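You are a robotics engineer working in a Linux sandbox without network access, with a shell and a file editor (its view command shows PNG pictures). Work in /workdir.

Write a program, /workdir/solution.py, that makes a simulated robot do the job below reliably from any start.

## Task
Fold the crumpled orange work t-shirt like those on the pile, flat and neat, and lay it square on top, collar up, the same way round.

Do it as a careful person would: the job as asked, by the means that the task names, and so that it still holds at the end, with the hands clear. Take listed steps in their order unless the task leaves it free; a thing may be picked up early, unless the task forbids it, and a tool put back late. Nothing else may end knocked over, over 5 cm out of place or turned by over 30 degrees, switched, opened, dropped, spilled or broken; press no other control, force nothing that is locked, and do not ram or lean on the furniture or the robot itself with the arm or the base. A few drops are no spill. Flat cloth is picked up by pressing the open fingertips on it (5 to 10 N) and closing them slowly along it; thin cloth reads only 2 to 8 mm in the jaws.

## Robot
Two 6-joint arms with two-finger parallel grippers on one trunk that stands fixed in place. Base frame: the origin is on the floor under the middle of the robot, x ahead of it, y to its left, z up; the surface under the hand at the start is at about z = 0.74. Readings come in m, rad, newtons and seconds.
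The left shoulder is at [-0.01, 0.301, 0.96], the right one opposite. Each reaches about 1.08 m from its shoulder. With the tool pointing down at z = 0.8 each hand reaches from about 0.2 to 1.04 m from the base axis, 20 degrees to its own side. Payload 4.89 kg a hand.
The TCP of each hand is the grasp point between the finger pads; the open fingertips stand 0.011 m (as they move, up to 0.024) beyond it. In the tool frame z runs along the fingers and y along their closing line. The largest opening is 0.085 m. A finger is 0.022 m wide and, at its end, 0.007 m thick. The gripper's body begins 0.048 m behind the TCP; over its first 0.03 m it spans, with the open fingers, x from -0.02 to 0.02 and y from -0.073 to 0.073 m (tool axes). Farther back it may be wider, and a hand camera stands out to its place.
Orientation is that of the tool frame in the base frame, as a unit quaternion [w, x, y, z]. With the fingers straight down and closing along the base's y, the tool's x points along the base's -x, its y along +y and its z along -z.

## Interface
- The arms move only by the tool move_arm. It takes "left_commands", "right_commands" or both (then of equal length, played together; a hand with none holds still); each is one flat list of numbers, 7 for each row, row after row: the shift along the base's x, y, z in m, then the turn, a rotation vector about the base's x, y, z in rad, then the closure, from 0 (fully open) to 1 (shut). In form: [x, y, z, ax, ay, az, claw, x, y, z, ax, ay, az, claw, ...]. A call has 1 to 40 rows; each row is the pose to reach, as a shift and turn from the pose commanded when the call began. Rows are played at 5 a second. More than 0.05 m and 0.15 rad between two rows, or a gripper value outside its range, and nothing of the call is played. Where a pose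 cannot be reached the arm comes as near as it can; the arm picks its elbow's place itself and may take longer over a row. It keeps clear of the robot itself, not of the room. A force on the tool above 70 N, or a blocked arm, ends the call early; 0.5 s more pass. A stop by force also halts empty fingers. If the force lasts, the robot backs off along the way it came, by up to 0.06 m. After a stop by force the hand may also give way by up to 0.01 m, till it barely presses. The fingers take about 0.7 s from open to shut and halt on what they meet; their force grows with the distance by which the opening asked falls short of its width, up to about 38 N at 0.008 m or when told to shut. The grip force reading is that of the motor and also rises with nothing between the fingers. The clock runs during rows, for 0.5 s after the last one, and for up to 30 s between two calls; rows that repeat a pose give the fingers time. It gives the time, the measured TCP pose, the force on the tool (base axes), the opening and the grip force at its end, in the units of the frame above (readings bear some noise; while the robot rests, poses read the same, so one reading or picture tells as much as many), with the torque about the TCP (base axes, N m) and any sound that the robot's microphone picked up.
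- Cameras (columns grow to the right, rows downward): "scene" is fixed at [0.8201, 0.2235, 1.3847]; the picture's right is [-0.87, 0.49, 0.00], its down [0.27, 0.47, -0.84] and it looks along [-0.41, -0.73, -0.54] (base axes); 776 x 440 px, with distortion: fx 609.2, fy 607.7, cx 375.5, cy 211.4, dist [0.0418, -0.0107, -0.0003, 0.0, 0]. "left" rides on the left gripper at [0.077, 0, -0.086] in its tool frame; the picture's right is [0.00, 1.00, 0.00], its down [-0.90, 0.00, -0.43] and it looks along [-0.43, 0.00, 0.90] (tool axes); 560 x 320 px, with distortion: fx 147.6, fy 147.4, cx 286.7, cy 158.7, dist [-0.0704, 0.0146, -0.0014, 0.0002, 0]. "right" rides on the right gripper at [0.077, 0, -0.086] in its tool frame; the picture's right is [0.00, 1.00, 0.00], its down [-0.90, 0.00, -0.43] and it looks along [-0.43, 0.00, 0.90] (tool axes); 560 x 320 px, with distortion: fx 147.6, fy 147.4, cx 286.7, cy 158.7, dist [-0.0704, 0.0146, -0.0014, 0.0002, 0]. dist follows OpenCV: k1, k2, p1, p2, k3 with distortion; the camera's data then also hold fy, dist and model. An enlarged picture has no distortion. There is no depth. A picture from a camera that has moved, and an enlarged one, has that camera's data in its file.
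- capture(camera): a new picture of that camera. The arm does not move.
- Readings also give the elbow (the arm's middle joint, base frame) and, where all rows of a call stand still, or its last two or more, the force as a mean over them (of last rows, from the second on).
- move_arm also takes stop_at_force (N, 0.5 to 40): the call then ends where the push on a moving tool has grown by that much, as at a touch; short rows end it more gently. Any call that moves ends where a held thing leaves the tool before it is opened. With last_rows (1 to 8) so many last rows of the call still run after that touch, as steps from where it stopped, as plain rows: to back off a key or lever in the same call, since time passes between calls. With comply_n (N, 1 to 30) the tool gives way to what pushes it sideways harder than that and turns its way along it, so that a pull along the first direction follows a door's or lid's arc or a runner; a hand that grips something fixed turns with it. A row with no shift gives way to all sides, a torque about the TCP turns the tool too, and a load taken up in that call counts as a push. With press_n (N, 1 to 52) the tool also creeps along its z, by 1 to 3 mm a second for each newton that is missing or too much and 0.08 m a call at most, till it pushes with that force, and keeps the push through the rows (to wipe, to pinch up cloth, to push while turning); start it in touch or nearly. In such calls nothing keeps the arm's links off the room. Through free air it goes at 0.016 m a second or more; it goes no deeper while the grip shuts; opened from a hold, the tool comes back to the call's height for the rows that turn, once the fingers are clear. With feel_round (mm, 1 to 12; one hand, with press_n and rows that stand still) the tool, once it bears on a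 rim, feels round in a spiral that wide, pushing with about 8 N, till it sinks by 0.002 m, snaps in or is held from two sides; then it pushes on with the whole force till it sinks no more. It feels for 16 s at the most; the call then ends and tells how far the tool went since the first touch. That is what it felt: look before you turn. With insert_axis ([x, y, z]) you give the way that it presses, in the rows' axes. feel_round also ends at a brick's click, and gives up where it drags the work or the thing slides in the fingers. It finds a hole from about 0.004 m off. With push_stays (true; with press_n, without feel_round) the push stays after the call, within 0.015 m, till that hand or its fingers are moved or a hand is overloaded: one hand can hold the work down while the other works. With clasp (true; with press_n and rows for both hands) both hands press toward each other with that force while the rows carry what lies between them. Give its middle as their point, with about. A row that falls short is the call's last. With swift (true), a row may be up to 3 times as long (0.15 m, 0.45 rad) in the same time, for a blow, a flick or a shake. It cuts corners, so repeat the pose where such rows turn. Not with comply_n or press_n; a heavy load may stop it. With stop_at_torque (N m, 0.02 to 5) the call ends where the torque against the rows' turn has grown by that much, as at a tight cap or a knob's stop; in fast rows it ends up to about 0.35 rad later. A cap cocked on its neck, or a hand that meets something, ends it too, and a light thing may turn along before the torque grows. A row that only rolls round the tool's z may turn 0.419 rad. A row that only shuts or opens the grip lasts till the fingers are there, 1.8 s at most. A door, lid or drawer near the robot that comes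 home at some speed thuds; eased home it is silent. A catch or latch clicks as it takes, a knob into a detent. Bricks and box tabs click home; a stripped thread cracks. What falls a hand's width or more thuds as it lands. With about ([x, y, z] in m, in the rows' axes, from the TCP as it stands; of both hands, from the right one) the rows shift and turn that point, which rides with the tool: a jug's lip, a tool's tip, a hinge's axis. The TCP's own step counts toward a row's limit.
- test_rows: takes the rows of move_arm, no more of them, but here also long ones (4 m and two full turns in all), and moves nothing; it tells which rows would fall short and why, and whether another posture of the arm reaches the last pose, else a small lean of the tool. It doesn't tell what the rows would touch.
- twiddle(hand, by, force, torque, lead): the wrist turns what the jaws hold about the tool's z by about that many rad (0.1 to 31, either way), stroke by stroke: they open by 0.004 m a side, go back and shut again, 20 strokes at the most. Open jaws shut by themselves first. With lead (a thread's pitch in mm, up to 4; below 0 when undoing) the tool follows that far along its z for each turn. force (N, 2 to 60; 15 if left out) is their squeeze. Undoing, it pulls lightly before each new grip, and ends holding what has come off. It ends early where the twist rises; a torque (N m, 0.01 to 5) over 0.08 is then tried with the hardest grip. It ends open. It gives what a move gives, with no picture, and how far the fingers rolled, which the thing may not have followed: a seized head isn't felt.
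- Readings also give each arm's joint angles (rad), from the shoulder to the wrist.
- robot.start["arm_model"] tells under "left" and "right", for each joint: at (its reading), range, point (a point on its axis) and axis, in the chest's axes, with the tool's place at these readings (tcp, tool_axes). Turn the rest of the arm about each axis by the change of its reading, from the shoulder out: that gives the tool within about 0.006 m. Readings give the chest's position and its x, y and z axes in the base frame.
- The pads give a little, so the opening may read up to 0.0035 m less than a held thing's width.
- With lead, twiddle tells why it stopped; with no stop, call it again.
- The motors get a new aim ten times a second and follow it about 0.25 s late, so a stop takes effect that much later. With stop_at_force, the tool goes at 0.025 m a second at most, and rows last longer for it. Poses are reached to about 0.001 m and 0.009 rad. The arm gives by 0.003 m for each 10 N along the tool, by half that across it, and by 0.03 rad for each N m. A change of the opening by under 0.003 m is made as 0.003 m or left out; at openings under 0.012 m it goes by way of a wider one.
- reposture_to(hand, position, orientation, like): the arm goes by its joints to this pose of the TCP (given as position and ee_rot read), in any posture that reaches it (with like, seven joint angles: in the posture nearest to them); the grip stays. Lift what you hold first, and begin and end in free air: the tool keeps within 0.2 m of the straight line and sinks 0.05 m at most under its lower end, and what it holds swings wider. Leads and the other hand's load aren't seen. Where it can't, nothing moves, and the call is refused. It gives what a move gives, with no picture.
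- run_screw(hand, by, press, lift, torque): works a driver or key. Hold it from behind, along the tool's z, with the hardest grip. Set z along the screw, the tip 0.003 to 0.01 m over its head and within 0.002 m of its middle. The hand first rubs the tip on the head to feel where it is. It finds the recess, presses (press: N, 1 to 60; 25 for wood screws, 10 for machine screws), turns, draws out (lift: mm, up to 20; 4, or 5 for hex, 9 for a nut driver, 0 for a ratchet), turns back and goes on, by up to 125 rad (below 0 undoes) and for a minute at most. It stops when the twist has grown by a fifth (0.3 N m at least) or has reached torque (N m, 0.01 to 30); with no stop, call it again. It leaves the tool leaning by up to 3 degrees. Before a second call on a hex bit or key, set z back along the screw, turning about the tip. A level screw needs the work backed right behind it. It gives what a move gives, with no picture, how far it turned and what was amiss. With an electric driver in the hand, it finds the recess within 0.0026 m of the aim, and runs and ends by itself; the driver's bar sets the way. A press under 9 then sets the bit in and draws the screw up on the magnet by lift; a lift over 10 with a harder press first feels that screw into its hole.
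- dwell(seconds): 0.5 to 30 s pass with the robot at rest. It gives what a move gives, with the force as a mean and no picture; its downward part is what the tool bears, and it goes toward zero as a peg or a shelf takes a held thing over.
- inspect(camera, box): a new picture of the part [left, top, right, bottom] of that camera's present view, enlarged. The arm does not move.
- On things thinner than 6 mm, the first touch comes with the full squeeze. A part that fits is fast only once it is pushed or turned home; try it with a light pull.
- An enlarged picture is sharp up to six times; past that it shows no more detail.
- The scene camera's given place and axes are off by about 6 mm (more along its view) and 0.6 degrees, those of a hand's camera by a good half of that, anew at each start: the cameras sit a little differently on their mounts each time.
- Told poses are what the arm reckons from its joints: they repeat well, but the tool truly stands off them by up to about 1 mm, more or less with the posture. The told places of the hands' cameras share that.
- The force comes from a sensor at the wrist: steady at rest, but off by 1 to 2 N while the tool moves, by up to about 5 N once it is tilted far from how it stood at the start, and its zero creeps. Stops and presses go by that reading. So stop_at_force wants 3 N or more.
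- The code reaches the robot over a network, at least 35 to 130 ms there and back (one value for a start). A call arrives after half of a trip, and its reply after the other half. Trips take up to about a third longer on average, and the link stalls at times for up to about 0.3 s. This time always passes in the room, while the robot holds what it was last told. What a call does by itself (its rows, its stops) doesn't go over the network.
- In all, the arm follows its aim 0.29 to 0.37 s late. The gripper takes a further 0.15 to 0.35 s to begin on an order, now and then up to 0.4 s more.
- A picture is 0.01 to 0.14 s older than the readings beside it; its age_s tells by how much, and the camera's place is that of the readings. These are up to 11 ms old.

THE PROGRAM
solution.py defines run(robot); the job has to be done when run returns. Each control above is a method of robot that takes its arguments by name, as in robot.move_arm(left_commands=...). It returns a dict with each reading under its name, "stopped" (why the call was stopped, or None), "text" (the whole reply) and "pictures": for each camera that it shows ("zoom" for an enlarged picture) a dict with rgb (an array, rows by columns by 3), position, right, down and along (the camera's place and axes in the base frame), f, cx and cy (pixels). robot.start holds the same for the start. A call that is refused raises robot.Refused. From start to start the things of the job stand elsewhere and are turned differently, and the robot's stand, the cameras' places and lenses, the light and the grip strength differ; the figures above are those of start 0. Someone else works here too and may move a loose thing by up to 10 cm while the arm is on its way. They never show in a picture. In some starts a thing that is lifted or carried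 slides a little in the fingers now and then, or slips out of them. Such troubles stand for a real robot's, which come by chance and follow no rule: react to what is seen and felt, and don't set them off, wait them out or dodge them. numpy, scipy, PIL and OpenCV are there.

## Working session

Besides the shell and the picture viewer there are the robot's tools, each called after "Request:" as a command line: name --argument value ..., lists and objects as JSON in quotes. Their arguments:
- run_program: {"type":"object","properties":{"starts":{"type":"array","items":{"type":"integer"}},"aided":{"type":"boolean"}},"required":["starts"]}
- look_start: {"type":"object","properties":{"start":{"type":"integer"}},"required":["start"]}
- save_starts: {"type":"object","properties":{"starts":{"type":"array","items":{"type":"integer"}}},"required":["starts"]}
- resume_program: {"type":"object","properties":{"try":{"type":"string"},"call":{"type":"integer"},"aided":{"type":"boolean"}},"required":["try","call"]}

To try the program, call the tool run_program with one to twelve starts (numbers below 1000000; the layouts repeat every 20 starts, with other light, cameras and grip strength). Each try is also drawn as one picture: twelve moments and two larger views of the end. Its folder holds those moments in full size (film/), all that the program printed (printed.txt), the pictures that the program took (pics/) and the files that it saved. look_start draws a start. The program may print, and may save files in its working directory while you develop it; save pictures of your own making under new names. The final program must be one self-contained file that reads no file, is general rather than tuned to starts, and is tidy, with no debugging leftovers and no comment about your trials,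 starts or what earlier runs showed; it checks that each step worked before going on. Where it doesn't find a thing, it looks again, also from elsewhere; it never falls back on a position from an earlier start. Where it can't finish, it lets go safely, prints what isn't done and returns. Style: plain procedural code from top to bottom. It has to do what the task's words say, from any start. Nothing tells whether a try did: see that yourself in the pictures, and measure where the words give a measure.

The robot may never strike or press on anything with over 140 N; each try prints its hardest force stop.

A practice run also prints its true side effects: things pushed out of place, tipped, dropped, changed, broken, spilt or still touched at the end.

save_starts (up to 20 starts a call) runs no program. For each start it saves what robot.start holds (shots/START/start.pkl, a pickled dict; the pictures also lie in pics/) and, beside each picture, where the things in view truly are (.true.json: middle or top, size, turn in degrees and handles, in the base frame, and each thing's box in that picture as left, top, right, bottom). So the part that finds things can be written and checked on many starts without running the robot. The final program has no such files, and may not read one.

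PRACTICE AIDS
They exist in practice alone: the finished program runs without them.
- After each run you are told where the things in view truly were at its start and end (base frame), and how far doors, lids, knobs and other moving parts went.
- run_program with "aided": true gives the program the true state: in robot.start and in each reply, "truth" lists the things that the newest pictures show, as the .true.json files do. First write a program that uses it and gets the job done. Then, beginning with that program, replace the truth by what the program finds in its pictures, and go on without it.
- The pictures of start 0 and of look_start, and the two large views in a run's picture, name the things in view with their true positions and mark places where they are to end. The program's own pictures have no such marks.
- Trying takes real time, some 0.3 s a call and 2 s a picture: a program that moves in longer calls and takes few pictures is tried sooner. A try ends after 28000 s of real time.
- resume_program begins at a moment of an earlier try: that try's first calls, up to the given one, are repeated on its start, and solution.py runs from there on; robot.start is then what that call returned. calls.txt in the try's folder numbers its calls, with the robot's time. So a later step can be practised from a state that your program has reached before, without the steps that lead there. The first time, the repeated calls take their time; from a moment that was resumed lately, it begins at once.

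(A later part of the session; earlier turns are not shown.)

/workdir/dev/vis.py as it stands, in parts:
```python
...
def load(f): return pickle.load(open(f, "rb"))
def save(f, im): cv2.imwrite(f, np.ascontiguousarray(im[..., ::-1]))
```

```bash
cd /workdir; cat dev/job.py
```

```text
# ---------------------------------------------------------------- looking

LIMIT = 6000  # DEV


def look(h, x, y, z=1.27):
    """A picture from a hand held over this place; the other hand makes room unless it holds the shirt."""
    goals = {h: [raised(h, 0.95), aim(h, [x, y, z], 0, 0.0), ()]}
    if S["claw"][OTHER[h]] < 1:
        goals[OTHER[h]] = parked(OTHER[h])
    go(goals)
    return S["robot"].capture(camera=h)["pictures"][h]


def enlarge(h, pic, xy, margin=0.06):
    """An enlarged picture of the part of the table around these points."""
    low, high = np.min(xy, 0) - margin, np.max(xy, 0) + margin
    u, v = project(pic, [(x, y, TABLE) for x in (low[0], high[0]) for y in (low[1], high[1])])
    rows, cols = pic["rgb"].shape[:2]
    box = [int(np.clip(u.min(), 0, cols - 60)), int(np.clip(v.min(), 0, rows - 60)), int(np.clip(u.max(), 60, cols - 1)), int(np.clip(v.max(), 60, rows - 1))]
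    return S["robot"].inspect(camera=h, box=box)["pictures"]["zoom"]


def follow_pile(pic):
    """Keeps up with a pile that somebody has moved."""
    pose = pile_in(pic)
    if pose is not None and 0.03 < np.linalg.norm(pose[:2] - S["pile"][:2]) < 0.16:
        log("pile moved", pose)  # DEV
        S["pile"] = pose


def survey():
    """Finds the pile, the table's front edge and the bin."""
    for h, x, y in (("right", 0.55, -0.45), ("right", 0.65, -0.75), ("right", 0.65, -0.1), ("left", 0.6, 0.3)):
        pic = look(h, x, y, 1.3)
        keep("survey", pic)  # DEV
        S["pile"] = pile_in(pic)
        if S["pile"] is not None:
            S["front"], S["bin"] = room_in(pic)
            ring = cloth_in(pic)[1]
            S["shirt"] = S["pile"][:2] + [0, 0.5] if ring is None else ring.mean(0)
            log("survey", S["pile"], S["front"], S["bin"], S["shirt"])  # DEV
            return True
    return False


def pile_outline():
    return place(S["pile"], [(i * PILE_WIDTH / 2, j * PILE_LENGTH / 2) for i in (-1, 1) for j in (-1, 1)])


def look_at_pile():
    pic = look("right", S["pile"][0] + 0.04, S["pile"][1], 1.2)
    pic = enlarge("right", pic, pile_outline(), 0.11)
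    keep("pile", pic)  # DEV
    return pic


def find_shirt():
    """The table's map and the shirt's outline, seen from straight above it; the outline is None if it isn't found."""
    places = [S["shirt"], S["pile"][:2] + [0, 0.2], S["pile"][:2] + [0, 0.7], S["pile"][:2] + [-0.1, 0.45]]
    for tries_left in range(3, -1, -1):
        x, y = places.pop(0)
        hand = "right" if np.linalg.norm([x, y] - ARM_BASE["right"]) < 0.87 else "left"
        pic = look(hand, np.clip(x + 0.02, 0.5, 0.8), y)
        follow_pile(pic)
        ring = cloth_in(pic)[1]
        if ring is None:
            continue
        S["shirt"] = (ring.min(0) + ring.max(0)) / 2
        if np.abs(S["shirt"] - [x, y]).max() < 0.16 or not tries_left:
            pic = enlarge(hand, pic, ring)
            keep("shirt", pic)  # DEV
            return cloth_in(pic)
        places.insert(0, S["shirt"])
    return None, None


# ---------------------------------------------------------------- spreading

def pile_left():
    return S["pile"][1] + PILE_WIDTH / 2


def trail(h, yaw, hang, run, low):
    """Lets the shirt hang from one hand, then trails it toward that hand's side so that its lowest point lies on the table."""
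    x, y = max(0.52, S["front"] + 0.18), np.clip(0, pile_left() + 0.3, S["bin"][1] - 0.1)
    up = np.r_[fingertip(h)[:2], max(fingertip(h)[2], 1.0)]
    way = sweep(h, [up, (x, y, TABLE + hang + 0.1)], yaw, 1.0)
    go({h: way + [(), ()], OTHER[h]: parked(OTHER[h])})
    status("hung")  # DEV
    if holds(h):
        go({h: sweep(h, [(x, y, TABLE + hang), (x, y + SIDE[h] * run, TABLE + low)], yaw, 1.0)})
    S["shirt"] = np.array([x, y + SIDE[h] * 0.15])
    return holds(h)


def take_tail(h):
    """Pinches the far end of the shirt that the other hand trails; gives the yaw of the pinch, or None."""
    for _ in range(2):
        pic = look(h, S["shirt"][0] + 0.04, S["shirt"][1] + SIDE[h] * 0.25, 1.15)
        keep("tail", pic)  # DEV
        ring = cloth_in(pic)[1]
        if ring is None:
            return None
        spot = tip(ring, np.array([0, SIDE[h]]))
        rot, yaw, _ = pinch_pose(h, spot, -90 * SIDE[h])
        log("tail", h, spot, yaw)  # DEV
        if pinch({h: (spot, rot)}):
            return yaw
        let_go([h])
    return None


def take_any(ring, attempt):
    """Takes a heap by its top, or anything flatter by one of its ends; gives the hand and its yaw (None if it is empty)."""
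    middle = ring.mean(0)
    if np.ptp(ring, axis=0).max() < 0.36 and attempt < 2:
        h = "left" if middle[1] > 0 else "right"
        go({h: [raised(h, 1.0), (np.r_[middle, 0.95], tool(), 0.0), (np.r_[middle, 0.83],), (None, None, 0.5), (None, None, 1.0), ()], OTHER[h]: parked(OTHER[h])})
        status("heap")  # DEV
        return h, 0 if holds(h) else None
    ends = [tip(ring, spin(a) @ [1, 0]) for a in np.radians(np.roll([0, 75, -75, 180], -attempt))]
    hands = ["left" if end[1] > 0 else "right" for end in ends]
    h, spot = max(zip(hands, ends), key=lambda option: reachable(*option))
    rot, yaw, _ = pinch_pose(h, spot, -90 * SIDE[h])
    go({OTHER[h]: parked(OTHER[h])})
    log("end", h, spot, yaw)  # DEV
    return h, yaw if pinch({h: (spot, rot)}) else None


def stretch(yaws, x, y):
    """Raises the two held ends and parts them till the cloth between them is taut; gives the line, or None."""
    line = {"length": np.linalg.norm(fingertip("left") - fingertip("right")) - 0.02, "yaw": yaws}
    go({h: sweep(h, [np.r_[fingertip(h)[:2], TABLE + 0.2]], yaws[h], 1.0) for h in HANDS})
    if not carry(line, [(x, y, TABLE + 0.3, 0, 0), (x, y, TABLE + 0.55, 0, 0), (x, y, TABLE + 0.55, 0, 0)]):
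        return None
    go({h: [(S["pos"][h] + [0, SIDE[h] * max(0.005, 0.85 - line["length"]) / 2, 0],)] for h in HANDS}, step=0.02, stop_at_force=3)
    log("stretch from", line["length"], "to", np.linalg.norm(fingertip("left") - fingertip("right")))  # DEV
    status("taut")  # DEV
    line["length"] = np.linalg.norm(fingertip("left") - fingertip("right")) - 0.03
    return line if all(holds(h) for h in HANDS) else None


def unravel(ring, attempt):
    """Passes the shirt from hand to hand by its lowest points, which ends at two opposite corners, and lays it out by them."""
    h, yaw = take_any(ring, attempt)
    if yaw is None:
        return False
    from_heap = bool(S["pos"][h][2] > TABLE + 0.07)
    yaws = {h: yaw}
    for bunched in [True] * from_heap + [False]:
        if not trail(h, yaws[h], *((0.54, 0.45, 0.16) if bunched else (0.8, 0.55, 0.33))):
            return False
        h = OTHER[h]
        yaws[h] = take_tail(h)
        if yaws[h] is None:
            return False
        if bunched:
            go({h: [raised(h, 0.95)], OTHER[h]: [(S["pos"][OTHER[h]] - [0, SIDE[OTHER[h]] * 0.06, 0],)]})
            let_go([OTHER[h]], 0.0)
    x_to, y = max(0.42, S["front"] + 0.06), np.clip(0, pile_left() + 0.45, S["bin"][1] - 0.3)
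    line = stretch(yaws, x_to + 0.25, y)
    S["shirt"] = np.array([x_to + 0.2, y])
    return line is not None and lay(line, [np.array([x_to + 0.25, y, TABLE + 0.55, 0, 0])], 0.46, x_to + 0.46, x_to, y, 0.0)


def side_spots(fit, ring, s):
    """The hem corner and the shoulder of one side, the one for the left hand first."""
    spots = [inset(ring, on_table(fit, np.array(uv)), 0.009) for uv in ((s * 0.225, 0.02), (s * 0.185, 0.598))]
    return sorted(spots, key=lambda p: -p[1])


def clean_sides(fit, ring):
    """The sides whose hem corner and shoulder lie open and in reach."""
    return [s for s in (-1, 1) if shown(fit, s * 0.23, s * 0.25, 0.04, 0.33) > 0.55 and shown(fit, s * 0.07, s * 0.2, 0.6, 0.7) > 0.5
            and all(reachable(h, p) for h, p in zip(HANDS, side_spots(fit, ring, s)))]


def spread(fit, ring, s):
    """Lifts the shirt by one side and lays it out flat, away from the robot; taken by its near side, it is turned over."""
    a, b = side_spots(fit, ring, s)
    line = take_line(a, b)
    if line is None:
        return False
    collar_left = unplace(fit["pose"], a)[1] > unplace(fit["pose"], b)[1]
    room = 0.43 if line["yaw"]["left"] < 0 else 0.39 if collar_left else 0.355
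    y = min(max(-0.08 if collar_left else 0.08, pile_left() + (0.345 if collar_left else 0.405)), S["bin"][1] - room)
    x_to = max(0.87, S["front"] + 0.495)
    S["shirt"] = np.array([x_to - 0.24, y])
    return lay(line, lift(line, [0.5, y, TABLE + 0.6, 0, 0.025]), 0.56, x_to - 0.58, x_to, y, 0.025)


def set_down():
    """Puts down on the free table whatever a hand still holds, and opens both hands."""
    holding = [h for h in HANDS if S["claw"][h] == 1 and holds(h)]
    low = all(fingertip(h)[2] < TABLE + 0.08 for h in holding)
    shut = [h for h in HANDS if S["claw"][h] > 0.5 and (low or h not in holding[:1])]
    if shut:
        let_go(shut, 0.2)
    if holding and not low:
        h = holding[0]
        x, y, _ = S["rot"][h].apply([-1, 0, 0]) * [1, 1, 0] + S["rot"][h].apply([0, 1, 0])[[1, 0, 2]] * [1, -1, 0]
        yaw = np.degrees(np.arctan2(y, x))
        middle = np.array([max(0.52, S["front"] + 0.22), np.clip(0, pile_left() + 0.45, S["bin"][1] - 0.3)])
        go({h: sweep(h, [np.r_[fingertip(h)[:2], 1.25], np.r_[middle, 1.55], np.r_[middle, 1.35], np.r_[middle + [0, SIDE[h] * 0.25], TABLE + 0.07]], yaw, 1.0), OTHER[h]: parked(OTHER[h])})
        let_go([h], 0.0)
        S["shirt"] = middle


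# ---------------------------------------------------------------- folding

def fold_spots(fit, ring):
    """The two ends of the line that halves the shirt, the one for the left hand first."""
    q, spots = unplace(fit["pose"], ring), []
    for s in (-1, 1):
        v = unplace(fit["pose"], on_table(fit, np.array([s * 0.24, FOLD_AT])))[1]
        spots.append(place(fit["pose"], [s * ((s * q[np.abs(q[:, 1] - v) < 0.01, 0]).max() - 0.015), v]))
    return spots


def lies_flat(fit, ring):
    edges = [shown(fit, s * 0.23, s * 0.25, 0.05, 0.34) for s in (-1, 1)] + [shown(fit, -0.22, 0.22, -0.01, 0.005), shown(fit, -0.18, 0.18, 0.6, 0.7)]
    log("  edges", np.array(edges))  # DEV
    return fit["score"] > 1.4 and min(edges) > 0.6 and area(ring) > 0.275 and np.linalg.norm(np.subtract(*fold_spots(fit, ring))) > 0.405


def pile_stand():
    """The y at which both hands reach all of the pile's top."""
    return max(S["pile"][1], ARM_BASE["left"][1] + 0.13 - np.sqrt(1.03 ** 2 - (S["pile"][0] + 0.11 - ARM_BASE["left"][0]) ** 2))


def fold_in_half(fit, ring):
    """Lifts the shirt by its middle and lays it down doubled, beside where the pile will stand; gives its measures, or None."""
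    line = take_line(*fold_spots(fit, ring))
    if line is None:
        return None
    y = max(pile_stand() + 0.41, min(pile_stand() + 0.52, S["bin"][1] - 0.3))
    x = max(0.42, S["front"] + 0.04) if y < S["bin"][1] - 0.299 else max(0.32, S["front"] + 0.035)
    S["shirt"] = np.array([x + 0.17, y])
    if not lay(line, lift(line, [np.clip(x + 0.25, 0.5, 0.75), y, TABLE + 0.41, 0, 0.02]), 0.37, x + 0.38, x, y, 0.02):
        return None
    ring = find_shirt()[1]
    half = None if ring is None else halved(ring, np.array([x - 0.012, y, -np.pi / 2]))
    log("half", half and {k: np.round(v, 3).tolist() for k, v in half.items()})  # DEV
    if half and abs(half["length"] - PILE_LENGTH) < 0.03 and half["rough"] < 0.006 and half["collar"] > 0.6 and half["sides"].min() > 0.18 and half["shoulders"] < 0.36:
        return half
    return None


def push_pile(goal):
    """Slides the pile along the table to this place with the right hand's parted fingers, low against its side."""
    shift = goal - S["pile"][:2]
    s = np.sign(shift[1])
    tilt = 0 if s > 0 else 25
    rot = tool(np.degrees(S["pile"][2]) + 180, tilt, -90)
    touch = place(S["pile"], [s * (PILE_WIDTH / 2 + 0.013), -0.015])
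    at = lambda xy, z: (np.r_[xy, z] - fingertips(0) * rot.apply([0, 0, 1]), rot, 0.0)
    go({"right": [raised("right", 0.95), at(touch - [0, s * 0.045], 0.93), at(touch - [0, s * 0.04], 0.78), at(touch - [0, s * 0.02], 0.749)]})
    go({"right": [at(touch, 0.749), at(touch + shift, 0.749), ()]}, step=0.016)
    status("pushed")  # DEV
    go({"right": [at(touch + shift - [0, s * 0.035], 0.755), at(touch + shift - [0, s * 0.05], 0.93)]})
    S["pile"][:2] = goal


def fold_onto_pile(half):
    """Lifts the doubled shirt by its right crease and lays it on the pile so that both sides are turned under."""
    near, far = 0.016, 0.275
    line = take_line(place(half["pose"], [0.138, far]), place(half["pose"], [0.138, near]))
    if line is None:
        return False
    v = (near + far - half["length"]) / 2 - 0.003
    at = lambda u, z, more=0.012: np.array([*place(S["pile"], [u, v]), PILE_TOP + z, np.degrees(S["pile"][2]), more])
    raised_at = np.r_[line["middle"], at(0, 0.5)[2:]]
    if not carry(line, lift(line, raised_at) + between(raised_at, at(0.12, 0.53), 3) + [at(0.12, 0.51)] * 2):
        return False
    status("hanging")  # DEV
    if not carry(line, between(at(0.12, 0.51), at(-0.08, 0.27), 3) + [at(-0.26, 0.26), at(-0.18, 0.275)]
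                 + between(at(-0.18, 0.275), at(0.108, 0.045), 4) + [at(0.128, 0.025, 0)] * 2, step=0.03):
        return False
    status("down")  # DEV
    let_go(HANDS)
    go({h: [raised(h, 1.0)] for h in HANDS})
    return True


def fold_and_stack(fit, ring):
    """Folds the flat shirt onto the pile, which is drawn within reach of both hands meanwhile."""
    half = fold_in_half(fit, ring)
    if half is None:
        return False
    seen = pile_in(look_at_pile())
    S["pile"] = S["pile"] if seen is None else seen
    home = S["pile"][:2].copy()
    if pile_stand() > home[1] + 0.01:
        push_pile(np.array([home[0], pile_stand()]))
        seen = pile_in(look_at_pile())
        log("pile", home, S["pile"], seen)  # DEV
        S["pile"] = S["pile"] if seen is None else seen
    ring = find_shirt()[1]
    half = ring is not None and halved(ring, half["pose"])
    log("half", half and {k: np.round(v, 3).tolist() for k, v in half.items()})  # DEV
    done = half and fold_onto_pile(half)
    if not done:
        set_down()
    log("PACKET", S["n"] + 1, S["pile"])  # DEV
    look_at_pile()
    if S["pile"][1] > home[1] + 0.015:
        push_pile(home)
        look_at_pile()
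    return done


def run(robot):
    begin(robot)
    if not survey():
        print("Not done: the pile was not found.")
        return
    unravelled = spreads = 0
    for _ in range(14):
        view, ring = find_shirt()
        if ring is None:
            break
        fit = fit_shirt(ring)
        chest = fill(ring) & fill(on_table(fit, np.array([(-0.12, 0.4), (0.12, 0.4), (0.12, 0.56), (-0.12, 0.56)])))
        front_up = print_area(view, chest) > 4e-4
        sides = clean_sides(fit, ring) if fit["score"] > 1.15 and area(ring) > 0.17 and spreads < 4 else []
        status("LOOK")  # DEV
        log("  fit", S["n"], fit["pose"], "score", fit["score"], "area", area(ring), "print", print_area(view, chest) * 1e4, "sides", sides)  # DEV
        if lies_flat(fit, ring) and front_up and all(reachable(h, p) for h, p in zip(HANDS, fold_spots(fit, ring))):
            if fold_and_stack(fit, ring):
                go({h: parked(h) for h in HANDS})
                return
            spreads = 0
        elif sides:
            spreads += 1
            far_first = sorted(sides, key=lambda s: -place(fit["pose"], [s, 0])[0])
            spread(fit, ring, far_first[0 if front_up else -1])
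        else:
            unravel(ring, unravelled)
            unravelled, spreads = unravelled + 1, 0
        set_down()
    go({h: parked(h) for h in HANDS})
    print("Not done: the shirt is not folded on the pile.")
```

```bash
cd /workdir; cat dev/e12.py; cat dev/pk.py dev/cs.py dev/lg.py dev/vis.py dev/fake.py; ls runs/017_start23 runs/017_start23/film; cat runs/017_start23/printed.txt
```

```text
LIMIT = 1000

def look(name, x, y, z=1.27, half=(0.4, 0.5)):
    h = "left" if y > 0.05 else "right"
    o = OTHER[h]
    go({h: [raised(h, 0.9), aim(h, [x + 0.02, y, z], 0, 0.0), ()], o: [raised(o, 0.9), ([0.42, SIDE[o] * 0.62, 1.15], tool())]})
    pic = S["robot"].capture(camera=h)["pictures"][h]
    u, v = project(pic, [[x + i * half[0], y + j * half[1], TABLE] for i in (-1, 1) for j in (-1, 1)])
    box = [int(max(0, u.min())), int(max(0, v.min())), int(min(559, u.max())), int(min(319, v.max()))]
    pic = keep(name, S["robot"].inspect(camera=h, box=box)["pictures"]["zoom"])
    status(name)
    view = top_view(pic, TABLE + 0.005)
    ring = [b for b in blobs(orange(view)) if b.mean(0)[1] > -0.3 or y < -0.2][0]
    fit = fit_shirt(ring)
    fit["print"] = print_area(view, fill(ring) & fill(on_table(fit, np.array([(-0.12, 0.4), (0.12, 0.4), (0.12, 0.56), (-0.12, 0.56)]))))
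    log("fit", fit["pose"], fit["score"], fit["print"] * 1e4, area(ring))
    return fit, ring

def left_first(a, b):
    return (a, b) if a[1] > b[1] else (b, a)



def run(robot):
    begin(robot)
    fit, ring = look("b", 0.62, 0.09)
    q = unplace(fit["pose"], ring)
    ends = []
    for s in (-1, 1):
        v = unplace(fit["pose"], on_table(fit, np.array([s * 0.24, 0.315])))[1]
        ends.append(place(fit["pose"], [s * ((s * q[np.abs(q[:, 1] - v) < 0.01, 0]).max() - 0.015), v]))
    line = take_line(*ends)
    lay(line, 0.37, 0.42 + 0.39, 0.42, 0.22, taut=0.02)
    fit, ring = look("h", 0.6, 0.22, 1.2, (0.32, 0.4))
    pose = fit["pose"]
    q = unplace(pose, ring)
    col = q[np.abs(q[:, 0] - 0.14) < 0.008, 1]
    a, b = place(pose, [0.14, col.min() + 0.015]), on_table(fit, np.array([0.14, 0.61]))
    log("len", q[np.abs(q[:, 0]) < 0.1, 1].min(), q[np.abs(q[:, 0]) < 0.1, 1].max())
    p = -0.25
    go({"right": [([0.57, -0.68, 0.95], tool(90), 0.0), ([0.57, -0.66, 0.757],)]})
    go({"right": [([0.57, p - 0.008 - 0.143 - 0.011, 0.757],), ()]}, step=0.015)
    status("pushed")
    go({"right": [([0.57, p - 0.2, 0.76],), ([0.57, p - 0.2, 0.95],)]})
    go({"right": [([0.42, -0.1, 1.0], tool())]})
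    line = take_line(b, a, flip='left')
    log(line)
    second(line)

def second(line):
    p = -0.256
    W, z0 = 0.28, 0.779
    x = 0.567 + 0.186 - 0.062 - line["length"] / 2
    st = lambda y, z, more=0.012: np.array([x, p + y, z0 + z, -90, more])
    low = np.array([*line["middle"], TABLE + 0.12, line["turn"], 0])
    mid = st(line["middle"][1] - p, 0.5)
    carry(line, [low] + between(low, mid, 4) + between(mid, st(-0.14, 0.53), 2) + [st(-0.14, 0.51)] * 2)
    status("hanging"); shot("scene", "hang")
    carry(line, between(st(-0.14, 0.51), st(0.06, 0.27), 3) + [st(0.225, 0.26)], step=0.03)
    status("half"); shot("scene", "hang")
    carry(line, [st(0.15, 0.275)] + between(st(0.15, 0.275), st(-0.12, 0.045), 4) + [st(-0.14, 0.025, 0)] * 2, step=0.03)
    status("down"); shot("scene", "hang")
    let_go(HANDS)
    go({h: [raised(h, 1.0)] for h in HANDS})
    look("f", 0.6, p, 1.15, (0.3, 0.3))
    shot("scene", "end")
"""packet sheet: pk.py run starts -> half-folded, pile before, packet, end"""
import sys,glob,os,re
from vis import *
rows=[]
for s in sys.argv[2].split(','):
    d=f'/workdir/runs/{sys.argv[1]}_start{s}'
    for l in [l for l in open(d+'/log.txt') if l.startswith('PACKET')]:
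        n=int(l.split()[1]); px,py,th=eval(l[l.index('['):]); ims=[]
        for k,z in ((n-1,0.745),(n-2,0.777),(n,0.79),(n+1,0.79)):
            f=glob.glob(d+f'/p{k:02d}_*.pkl')
            if not f: ims.append(np.zeros((400,440,3),np.uint8)); continue
            p=load(f[0]); cx,cy=px,py; res=0.0013
            if k in(n-1,n+1):
                o=ortho(p,z=z,res=0.004,grid=False).astype(float); m=(o[...,0]>1.7*o[...,1])&(o[...,0]>50); r,c=np.nonzero(m); cx,cy=1.3-np.median(r)*.004,1.3-np.median(c)*.004
                if k==n-1: res=0.0017
            im=ortho(p,z=z,x0=cx-res*200,x1=cx+res*201,y0=cy-res*220,y1=cy+res*221,res=res)[:400,:440].copy()
            if k in(n-2,n):
                c,sn=np.cos(th),np.sin(th); P=[(px+c*u-sn*v,py+sn*u+c*v) for u,v in((-.143,-.186),(.143,-.186),(.143,.186),(-.143,.186))]
                cv2.polylines(im,[np.array([((cy+res*221-y)/res,(cx+res*201-x)/res) for x,y in P]).round().astype(np.int32)],True,(0,0,255))
            cv2.putText(im,f'{s}:{k}',(40,392),0,0.6,(255,255,255)); ims.append(im)
        rows.append(np.hstack(ims))
save('/workdir/pics/o1.png',np.vstack(rows))
"""contact sheet: cs.py run starts pattern [max]"""
import sys,glob,os
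from vis import *
run=sys.argv[1]; pat=sys.argv[3].split(','); mx=int(sys.argv[4]) if len(sys.argv)>4 else 7; skip=int(sys.argv[5]) if len(sys.argv)>5 else 1
rows=[]
for s in sys.argv[2].split(','):
    fs=[f for f in sorted(glob.glob(f'/workdir/runs/{run}_start{s}/p[0-9]*_*.pkl')) if any(p in os.path.basename(f) for p in pat)][skip:skip+mx]
    ims=[]
    for f in fs:
        p=load(f); c=p["position"]+p["along"]*(0.745-p["position"][2])/p["along"][2]
        cy=c[1]; im=ortho(p,x0=0.2,x1=1.1,y0=cy-0.52,y1=cy+0.52,res=0.004,grid=False)[:224,:258].copy()
        cv2.putText(im,f"{s}:{os.path.basename(f)[1:3]} y{cy:.2f}",(3,218),0,0.45,(255,255,255)); ims.append(im)
    ims+=[np.zeros((224,258,3),np.uint8)]*(-len(ims)%7)
    rows+=[np.hstack(ims[i:i+7]) for i in range(0,len(ims),7)]
save('/workdir/pics/o1.png',np.vstack(rows))
import sys,glob,re
for d in sorted(glob.glob(f'/workdir/runs/{sys.argv[1]}*')):
    print('==',d.split('/')[-1]); out=[]
    for l in open(d+'/log.txt'):
        l=l.strip()
        if l.startswith('fit'):
            m=re.match(r'fit (\d+) \[.*, (\S+)\] score (\S+) area (\S+) print (\S+) sides (.*)',l); out.append(f'\n #{m[1]} th{float(m[2])*57.3%360:.0f} s{float(m[3]):.2f} A{m[4]} pr{float(m[5]):.0f} {m[6]}')
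        elif l.startswith('edges'): out.append(' e'+''.join(str(min(9,int(float(x)*10))) for x in re.findall(r'[\d.]+',l)))
        elif l.startswith('stretch'): out.append(' L'+l.split()[2]+'>'+l.split()[4])
        elif l.startswith('! stopped'):
            if 'the force' not in l or '70' in l: out.append(' STOP:'+l[10:50])
        elif l.startswith('!'): out.append(' !'+l[2:12])
        elif l.startswith('[pinched]'): out.append(' p('+','.join(w for w in re.findall(r'w(0\.0\d*)',l) if float(w)<0.03)+')')
        elif l.startswith('[pinch not'): out.append(' NOTREACHED')
        elif l.startswith('half'): out.append(' H'+re.sub(r"[' ]",'',l[4:]))
        elif l.startswith('pile') or l.startswith('PACKET'): out.append(' '+l)
    print(''.join(out)[1:]); print('  ',[l for l in open(d+'/log.txt') if l.startswith('[')][-1][:45])
import numpy as np, cv2, pickle
def project(p, P):
    d = np.asarray(P, float) - p["position"]
    z = d @ p["along"]; zz = np.where(z > 1e-3, z, 1e-3)
    x = d @ p["right"] / zz; y = d @ p["down"] / zz
    ok = z > 1e-3
    if "dist" in p:
        k1, k2, p1, p2, k3 = p["dist"]
        r2 = x * x + y * y
        ok = ok & (r2 < 6)
        g = 1 + k1 * r2 + k2 * r2 ** 2 + k3 * r2 ** 3
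        x, y = x * g + 2 * p1 * x * y + p2 * (r2 + 2 * x * x), y * g + p1 * (r2 + 2 * y * y) + 2 * p2 * x * y
    u = p["f"] * x + p["cx"]; v = p.get("fy", p["f"]) * y + p["cy"]
    return np.where(ok, u, -1e3), np.where(ok, v, -1e3)
def ortho(p, z=0.742, x0=0.1, x1=1.3, y0=-1.3, y1=1.3, res=0.002, grid=True):
    xs = np.arange(x1, x0, -res); ys = np.arange(y1, y0, -res)
    X, Y = np.meshgrid(xs, ys, indexing="ij")
    u, v = project(p, np.stack([X, Y, np.full_like(X, z)], -1))
    im = cv2.remap(np.ascontiguousarray(p["rgb"]), u.astype(np.float32), v.astype(np.float32), cv2.INTER_CUBIC)
    if grid:
        for x in np.arange(np.ceil(x0*10)/10, x1, 0.1):
            r = int(round((x1 - x) / res)); cv2.line(im, (0, r), (8, r), (0,255,255)); cv2.putText(im, f"{x:.1f}", (10, r+4), 0, 0.35, (0,255,255))
            for y in np.arange(np.ceil(y0*10)/10, y1, 0.1):
                cv2.circle(im, (int(round((y1 - y) / res)), r), 1, (0,255,255), -1)
        for y in np.arange(np.ceil(y0*10)/10, y1, 0.1):
            c = int(round((y1 - y) / res)); cv2.putText(im, f"{y:.1f}", (c-10, 10), 0, 0.35, (0,255,255))
    return im
def load(f): return pickle.load(open(f, "rb"))
def save(f, im): cv2.imwrite(f, np.ascontiguousarray(im[..., ::-1]))
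# smoke test: a fake robot that replays stored pictures
import pickle, numpy as np, glob, os
from scipy.spatial.transform import Rotation as R
os.chdir('/tmp')
src=open('/workdir/solution.py').read(); G={}; exec(src,G)
L=lambda f: pickle.load(open('/workdir/runs/'+f,'rb'))
class Rb:
    Refused=RuntimeError
    def __init__(s):
        s.start=pickle.load(open('/workdir/shots/11/start.pkl','rb')); s.st={k:v for k,v in s.start.items() if k!='pictures'}; s.st['stopped']=None
        heap=L('016_start13/p02_right.pkl'); diag=L('005_start11/l5.pkl'); flat=L('015_start11/p01_b.pkl'); half=L('015_start11/p02_h.pkl'); pile=L('016_start13/p04_pile.pkl')
        s.q=[heap,heap,heap,L('005_start11/r1.pkl'),L('005_start11/l3.pkl'),diag,diag,flat,flat,half,half,pile,pile,pile,pile,half,half]+[pile]*20
    def dwell(s,**k): return dict(s.st)
    def move_arm(s,**k):
        for h in ('left','right'):
            if h+'_commands' in k:
                r=np.array(k[h+'_commands']).reshape(-1,7); assert len(r)<=40
                d=np.diff(np.vstack([np.zeros(7),r]),axis=0); assert np.linalg.norm(d[:,:3],axis=1).max()<0.0501
                w,x,y,z=s.st[h+'_ee_rot']; q=(R.from_rotvec(r[-1,3:6])*R.from_quat([x,y,z,w])).as_quat()
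                s.st[h+'_ee_rot']=q[[3,0,1,2]].tolist(); s.st[h+'_position']=(s.st[h+'_position']+r[-1,:3]).tolist(); s.st[h+'_gripper_width']=max(0.004,0.085*(1-r[-1,6])); s.st['clock']+=0.2*len(r)
        return dict(s.st)
    def capture(s,camera): return {'pictures':{camera:s.q.pop(0)}}
    def inspect(s,camera,box): return {'pictures':{'zoom':s.q.pop(0)}}
G['run'](Rb())
runs/017_start23:
calls.txt
film
film.png
log.txt
p01_survey.pkl
p02_shirt.pkl
p03_tail.pkl
p04_tail.pkl
p05_shirt.pkl
p06_tail.pkl
p07_shirt.pkl
p08_tail.pkl
p09_shirt.pkl
p10_shirt.pkl
p11_shirt.pkl
p12_shirt.pkl
p13_shirt.pkl
p14_tail.pkl
p15_shirt.pkl
p16_shirt.pkl
p17_shirt.pkl
p18_pile.pkl
p19_pile.pkl
p20_shirt.pkl
p21_pile.pkl
p22_pile.pkl
pics
printed.txt
solution.py

runs/017_start23/film:
00_0s.png
01_32s.png
02_62s.png
03_82s.png
04_111s.png
05_147s.png
06_187s.png
07_241s.png
08_315s.png
09_370s.png
10_462s.png
11_548s.png
```

View /workdir/start0/pics/000_scene.png

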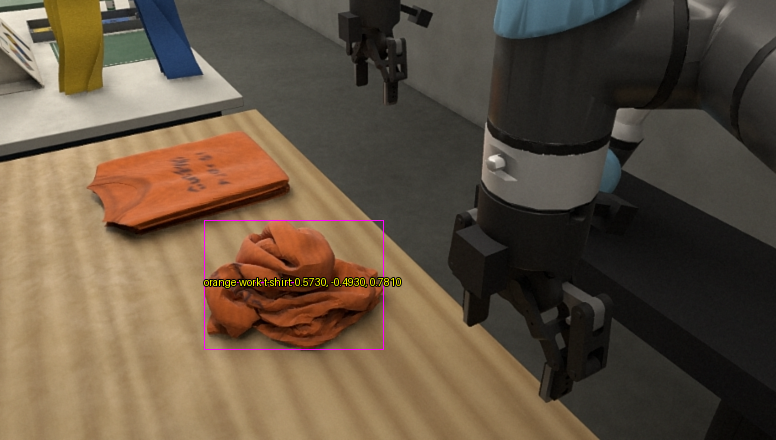

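```bash
cd /workdir/dev; python3 pk.py 017 23,32,39; cat ../runs/017_start23/log.txt | tail -32 | cut -c1-260; cat ../shots/11/pics/*scene*.true.json | head -80
```

```text
tail right [0.505, -0.034] 90
[pinched] real 2581 call 119 clk 388.1 stop None | l [0.5189, 0.5499, 1.0922] F[0.4, -0.9, 0.8] w0.0027 g31.4 | r [0.5049, -0.0344, 0.7682] F[-1.1, 0.3, 7.8] w0.0021 g34.7
    ! stopped stopped in row 5 (left hand): the force on the tool changed by as much as was asked; the commanded pose now lies on the row's line, as far along as the tool got
stretch from 0.649 to 0.788
[taut] real 2634 call 122 clk 397.4 stop stopped in row 5 (left hand): the force on the tool changed by as much as was asked; the commanded pose now lies on the row's line, as far along as the tool got | l [0.6695, 0.4099, 1.3116] F[-0.7, -2.5, 0.0] w0.0027 g3
[hanging] real 2654 call 123 clk 400.2 stop None | l [0.8722, 0.3954, 1.2331] F[0.4, -1.9, 0.7] w0.0027 g31.8 | r [0.8725, -0.3634, 1.2331] F[-0.4, 1.6, -0.5] w0.0021 g34.7
[down] real 2698 call 124 clk 404.4 stop None | l [0.4195, 0.3948, 0.7807] F[1.2, -1.1, 0.9] w0.0027 g31.5 | r [0.4196, -0.3634, 0.781] F[0.8, 1.4, 0.5] w0.0021 g34.7
[LOOK] real 2717 call 128 clk 410.6 stop None | l [0.4196, 0.6204, 1.1502] F[0.3, -0.8, 1.0] w0.0828 g0.1 | r [0.6359, 0.0129, 1.2939] F[-0.2, 0.1, -0.3] w0.0852 g0.0
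  fit 15 [0.261, -0.194, 5.417] score 1.861 area 0.223 print 20.4 sides [1]
  edges [0.0, 1.0, 0.016, 1.0]
take [0.836, 0.046] [0.428, -0.35] -45.855 [[44.145, 0.0], [44.145, 0.0]]
[pinched] real 2755 call 131 clk 422.6 stop None | l [0.836, 0.0461, 0.7656] F[0.3, -0.3, 5.3] w0.0024 g27.9 | r [0.4271, -0.3499, 0.7656] F[-3.4, 3.9, 18.0] w0.0036 g39.4
[hanging] real 2799 call 132 clk 429.0 stop None | l [0.2897, 0.2167, 1.3301] F[0.6, -1.6, -0.1] w0.0024 g27.7 | r [0.2903, -0.3774, 1.3321] F[-0.3, 1.4, -0.9] w0.0033 g39.0
[down] real 2835 call 133 clk 434.2 stop None | l [0.8692, 0.2045, 0.7763] F[-0.9, -1.2, 0.7] w0.0024 g27.5 | r [0.8703, -0.3642, 0.7783] F[-0.7, 0.2, -0.5] w0.0033 g39.0
[LOOK] real 2854 call 137 clk 440.6 stop None | l [0.4196, 0.6195, 1.1463] F[0.9, -1.3, 1.1] w0.0852 g0.1 | r [0.6488, -0.0809, 1.2923] F[-0.3, 0.0, -0.5] w0.0852 g0.0
  fit 16 [0.673, -0.375, 0.001] score 1.905 area 0.287 print 17.36 sides [-1, 1]
  edges [1.0, 1.0, 0.968, 1.0]
take [0.459, -0.055] [0.867, -0.068] 88.242 [[-1.758, 0.0], [-1.758, 0.0]]
[pinched] real 2934 call 140 clk 456.8 stop None | l [0.4591, -0.0556, 0.7658] F[-0.4, -1.2, 7.0] w0.0027 g39.1 | r [0.8681, -0.0679, 0.7686] F[-0.7, 0.0, 7.0] w0.006 g5.0
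[hanging] real 2979 call 141 clk 462.3 stop None | l [0.7992, 0.3569, 1.1406] F[-0.2, -0.9, 0.5] w0.0027 g38.6 | r [0.7958, -0.0741, 1.1398] F[0.1, 0.9, -0.5] w0.0024 g43.1
[down] real 3012 call 142 clk 466.6 stop None | l [0.4193, 0.3469, 0.7773] F[1.3, -0.6, 1.5] w0.0027 g38.4 | r [0.4194, -0.0622, 0.7766] F[1.4, 0.2, 1.0] w0.0024 g42.8
half {'pose': [0.411, 0.13, -1.57], 'length': 0.365, 'rough': 0.001, 'sides': [0.238, 0.224], 'collar': 1.0, 'shoulders': 0.331}
[pushed] real 3044 call 151 clk 486.7 stop None | l [0.4195, 0.6205, 1.1468] F[0.7, -0.3, 0.4] w0.0849 g0.0 | r [0.4635, -0.4907, 0.7556] F[0.7, -2.2, 1.7] w0.0828 g0.8
pile [0.478, -0.578] [0.478, -0.334, -1.567] [0.474, -0.338, -1.527]
half {'pose': [0.411, 0.128, -1.567], 'length': 0.367, 'rough': 0.001, 'sides': [0.24, 0.223], 'collar': 1.0, 'shoulders': 0.331}
take [0.687, -0.009] [0.428, -0.01] -89.782 [[0.218, 0.0], [0.218, 0.0]]
    ! stopped stopped in row 2 (right hand): the force on the tool changed by as much as was asked; the commanded pose now lies on the row's line, as far along as the tool got
[pinched] real 3106 call 161 clk 507.7 stop None | l [0.687, -0.0085, 0.7671] F[-0.1, 0.2, 7.3] w0.0024 g27.9 | r [0.4283, -0.0088, 0.7689] F[0.7, 1.5, 6.5] w0.0033 g42.4
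[hanging] real 3151 call 162 clk 514.3 stop None | l [0.5617, -0.4341, 1.2946] F[-0.5, -2.3, -1.1] w0.0024 g27.7 | r [0.3019, -0.4666, 1.3091] F[0.6, 0.3, -0.7] w0.0033 g42.6
[down] real 3215 call 163 clk 522.9 stop None | l [0.5611, -0.451, 0.8219] F[0.3, -1.4, 1.2] w0.0024 g26.9 | r [0.3162, -0.476, 0.8233] F[-0.2, 0.3, -0.2] w0.0033 g42.8
PACKET 21 [0.474, -0.338, -1.527]
[pushed] real 3295 call 170 clk 541.2 stop None | l [0.4195, 0.6207, 1.1467] F[-0.3, -0.8, 0.4] w0.084 g0.0 | r [0.4556, -0.4189, 0.7556] F[-0.2, 4.4, 2.9] w0.0843 g1.4
{"time_s": 0.0, "things": [{"name": "orange work t-shirt", "centre": [0.579, -0.058, 0.781], "corners": [[0.72, -0.053, 0.742], [0.591, 0.062, 0.751], [0.437, -0.023, 0.752], [0.563, -0.171, 0.771]], "top_z": 0.881, "own_corners": [[0.441, -0.021, 0.742], [0.578, -0.039, 0.741], [0.497, -0.139, 0.743], [0.506, 0.018, 0.741]], "lies_open": 0.13, "neck": [0.719, -0.06, 0.749], "box": [218, 296, 418, 443]}, {"name": "folded orange t-shirt", "centre": [0.57, -0.474, 0.769], "size": [0.286, 0.372, 0.02], "yaw": -89.0, "tilt": 0, "foot_top_z": [0.76, 0.779], "box": [-37, 164, 189, 411]}, {"name": "folded orange t-shirt", "centre": [0.576, -0.482, 0.749], "size": [0.286, 0.372, 0.02], "yaw": -91.0, "tilt": 0, "foot_top_z": [0.736, 0.762], "box": [-29, 213, 193, 413]}]}
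```

View /workdir/pics/o1.png

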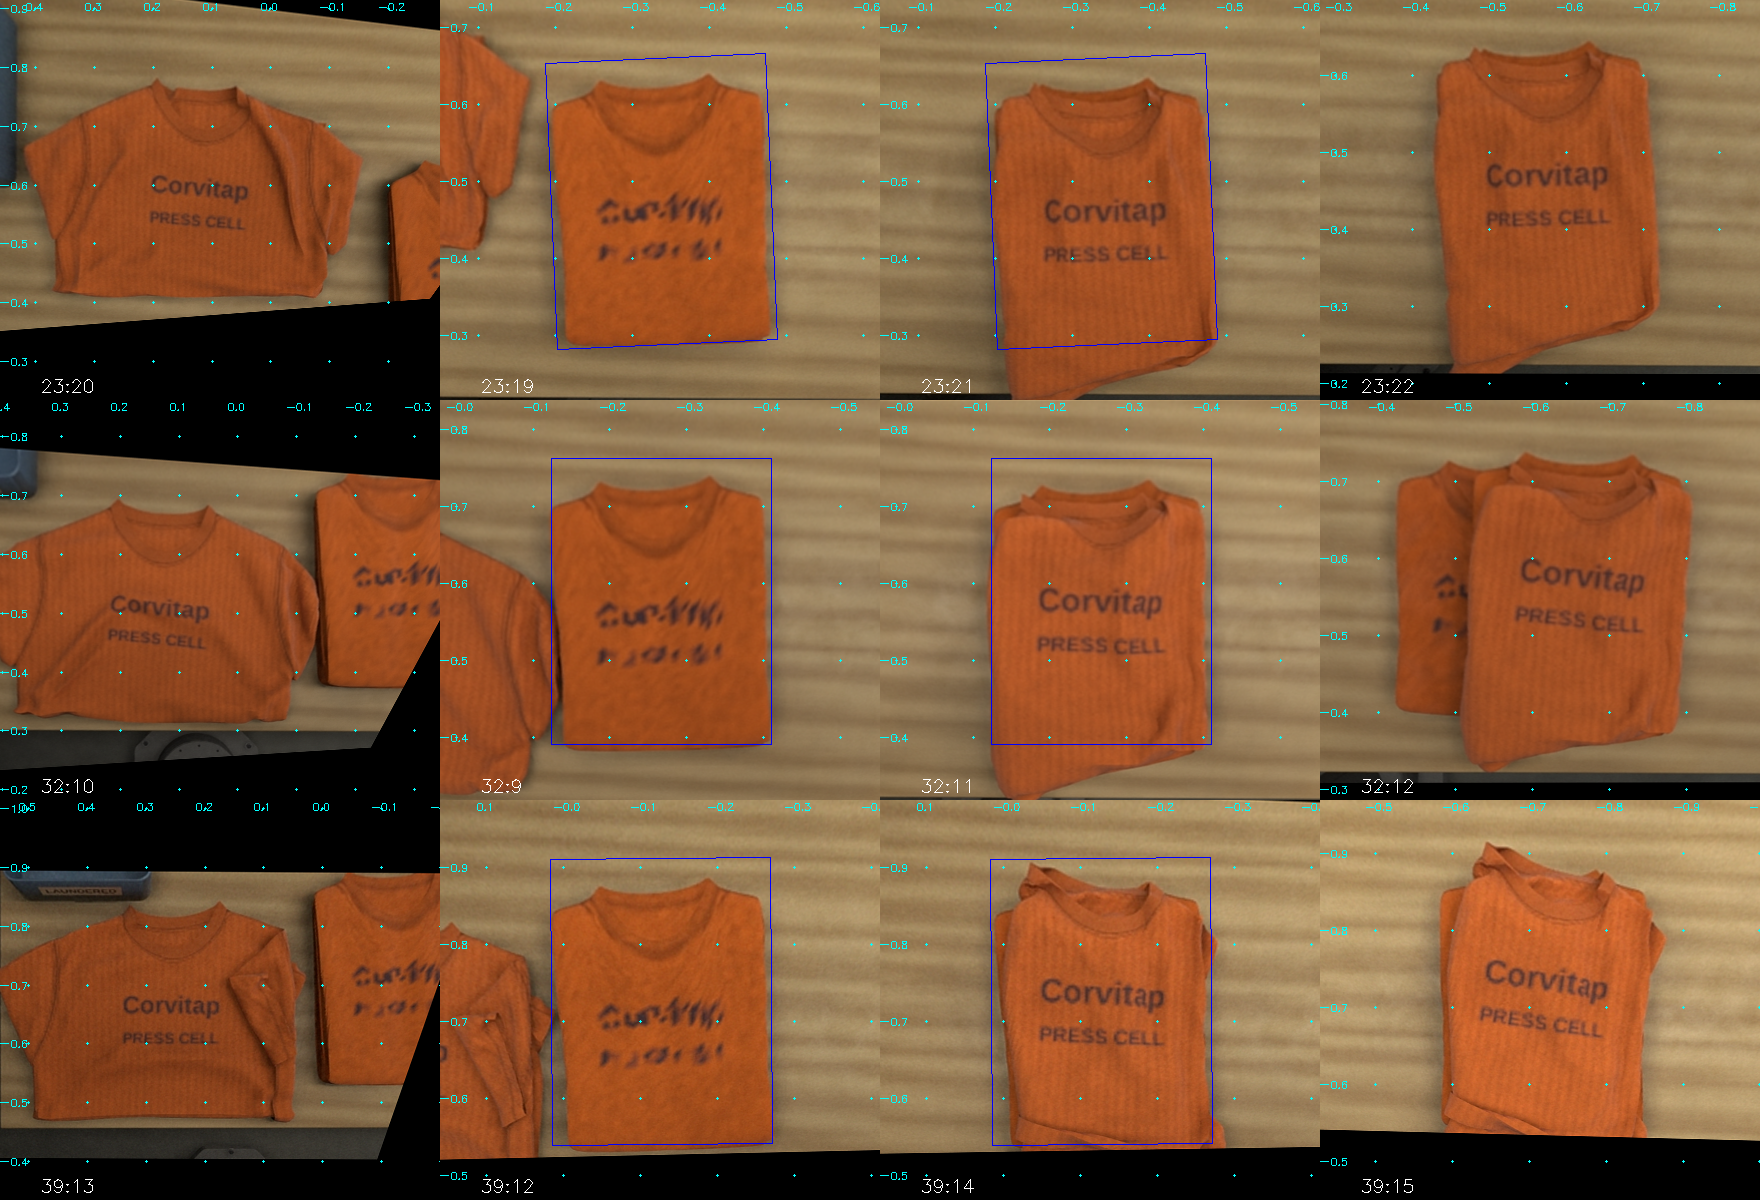

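```bash
cd /workdir/dev; ls ../runs/015_start11; cat ../runs/015_start11/log.txt | cut -c1-250; python3 -c "
from vis import *
import glob
ims=[]
for f in ['017_start23/p21_pile.pkl','017_start32/p11_pile.pkl','017_start39/p14_pile.pkl']+[x[8:] for x in glob.glob('../runs/015_start11/p*_f.pkl')]:
    p=load('../runs/'+f); im=p['rgb']; print(im.shape); s=700/im.shape[0]; im=cv2.resize(im,None,fx=s,fy=s); w=im.shape[1]; ims.append(cv2.resize(im,(int(w*0.75),525)))
save('../pics/o1.png',np.hstack(ims))
"
```

```text
calls.txt
film
film.png
log.txt
p01_b.pkl
p02_h.pkl
p03_hang.pkl
p04_hang.pkl
p05_hang.pkl
p06_f.pkl
p07_end.pkl
pics
printed.txt
solution.py
[b] real 4 call 4 clk 131.4 stop None | l [0.6392, 0.0902, 1.2939] F[0.4, -0.2, -0.3] w0.0847 g0.0 | r [0.4202, -0.6198, 1.15] F[-0.1, 0.0, -0.6] w0.0514 g0.1
fit [0.678, 0.386, 3.189] 2.013 8.96 0.311
take [0.891, 0.074] [0.475, 0.06] -88.04 [-178.04, 1.96]
[pre] real 27 call 6 clk 140.1 stop None | l [0.8893, 0.0737, 0.7693] F[-0.2, 0.0, 0.3] w0.0381 g0.0 | r [0.4746, 0.0602, 0.7683] F[0.1, 0.4, 0.7] w0.0352 g0.1
[pinched] real 88 call 7 clk 145.1 stop None | l [0.8909, 0.073, 0.7683] F[1.1, -0.8, 6.7] w0.0044 g25.5 | r [0.4753, 0.0608, 0.7661] F[0.3, -0.5, 6.5] w0.0037 g29.5
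[hanging] real 179 call 8 clk 149.8 stop None | l [0.8094, 0.4391, 1.1398] F[-0.9, -0.5, 0.0] w0.0037 g22.9 | r [0.8042, -0.0023, 1.1393] F[-0.7, -0.2, -0.8] w0.0037 g29.4
[down] real 218 call 9 clk 154.0 stop None | l [0.4199, 0.4302, 0.7755] F[2.3, 0.4, 7.6] w0.0041 g24.2 | r [0.4199, 0.0109, 0.7742] F[0.8, -0.6, 1.0] w0.0037 g29.2
[h] real 241 call 13 clk 161.2 stop None | l [0.6193, 0.221, 1.2195] F[-0.1, 0.1, 0.2] w0.0851 g0.0 | r [0.419, -0.6202, 1.1464] F[0.0, 0.0, -0.7] w0.0507 g0.1
fit [0.093, 0.2, 4.788] 1.227 23.96 0.156
len 0.312 0.669
[pushed] real 247 call 15 clk 170.5 stop None | l [0.6193, 0.2211, 1.2195] F[0.5, -0.2, 0.3] w0.0851 g0.1 | r [0.5693, -0.4122, 0.7537] F[-1.4, -1.2, 0.5] w0.0851 g0.1
take [0.704, 0.094] [0.422, 0.085] -88.21 [1.79, 1.79]
[pre] real 255 call 19 clk 179.5 stop None | l [0.7032, 0.0937, 0.7674] F[-1.1, -0.3, 8.3] w0.0392 g1.5 | r [0.422, 0.0849, 0.7678] F[-2.4, -0.6, 7.9] w0.0389 g0.8
[pinched] real 302 call 20 clk 187.6 stop None | l [0.7036, 0.0941, 0.7695] F[-1.1, 0.3, 7.2] w0.0085 g5.1 | r [0.4223, 0.0847, 0.7684] F[0.3, 0.2, 7.7] w0.0019 g35.1
{'middle': array([0.56313996, 0.08914056]), 'turn': np.float64(-88.2101135473884), 'length': np.float64(0.28165781387084676), 'yaw': {'left': np.float64(90.0), 'right': np.float64(90.0)}}
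[hanging] real 334 call 21 clk 194.4 stop None | l [0.6793, -0.3779, 1.2903] F[-1.1, -0.6, -1.7] w0.0044 g30.8 | r [0.4024, -0.3962, 1.3107] F[2.4, -0.5, -0.1] w0.0019 g34.9
[half] real 358 call 23 clk 199.1 stop None | l [0.6959, -0.0306, 1.0607] F[-1.2, -0.5, 0.0] w0.0041 g29.1 | r [0.4034, -0.032, 1.0607] F[1.6, -0.6, -0.5] w0.0019 g34.5
[down] real 391 call 25 clk 203.3 stop None | l [0.6823, -0.3847, 0.8224] F[0.7, 0.2, 1.1] w0.0041 g29.0 | r [0.4085, -0.3963, 0.8251] F[-0.8, -0.1, 0.2] w0.0019 g34.8
[f] real 415 call 31 clk 212.7 stop None | l [0.4191, 0.6205, 1.1473] F[0.2, -0.8, 0.1] w0.0511 g0.1 | r [0.6195, -0.2564, 1.1715] F[-0.7, -0.5, -0.1] w0.0851 g0.1
fit [0.13, -0.142, 4.53] 0.721 22.28 0.12
(318, 560, 3)
(318, 560, 3)
(318, 560, 3)
(318, 560, 3)
```

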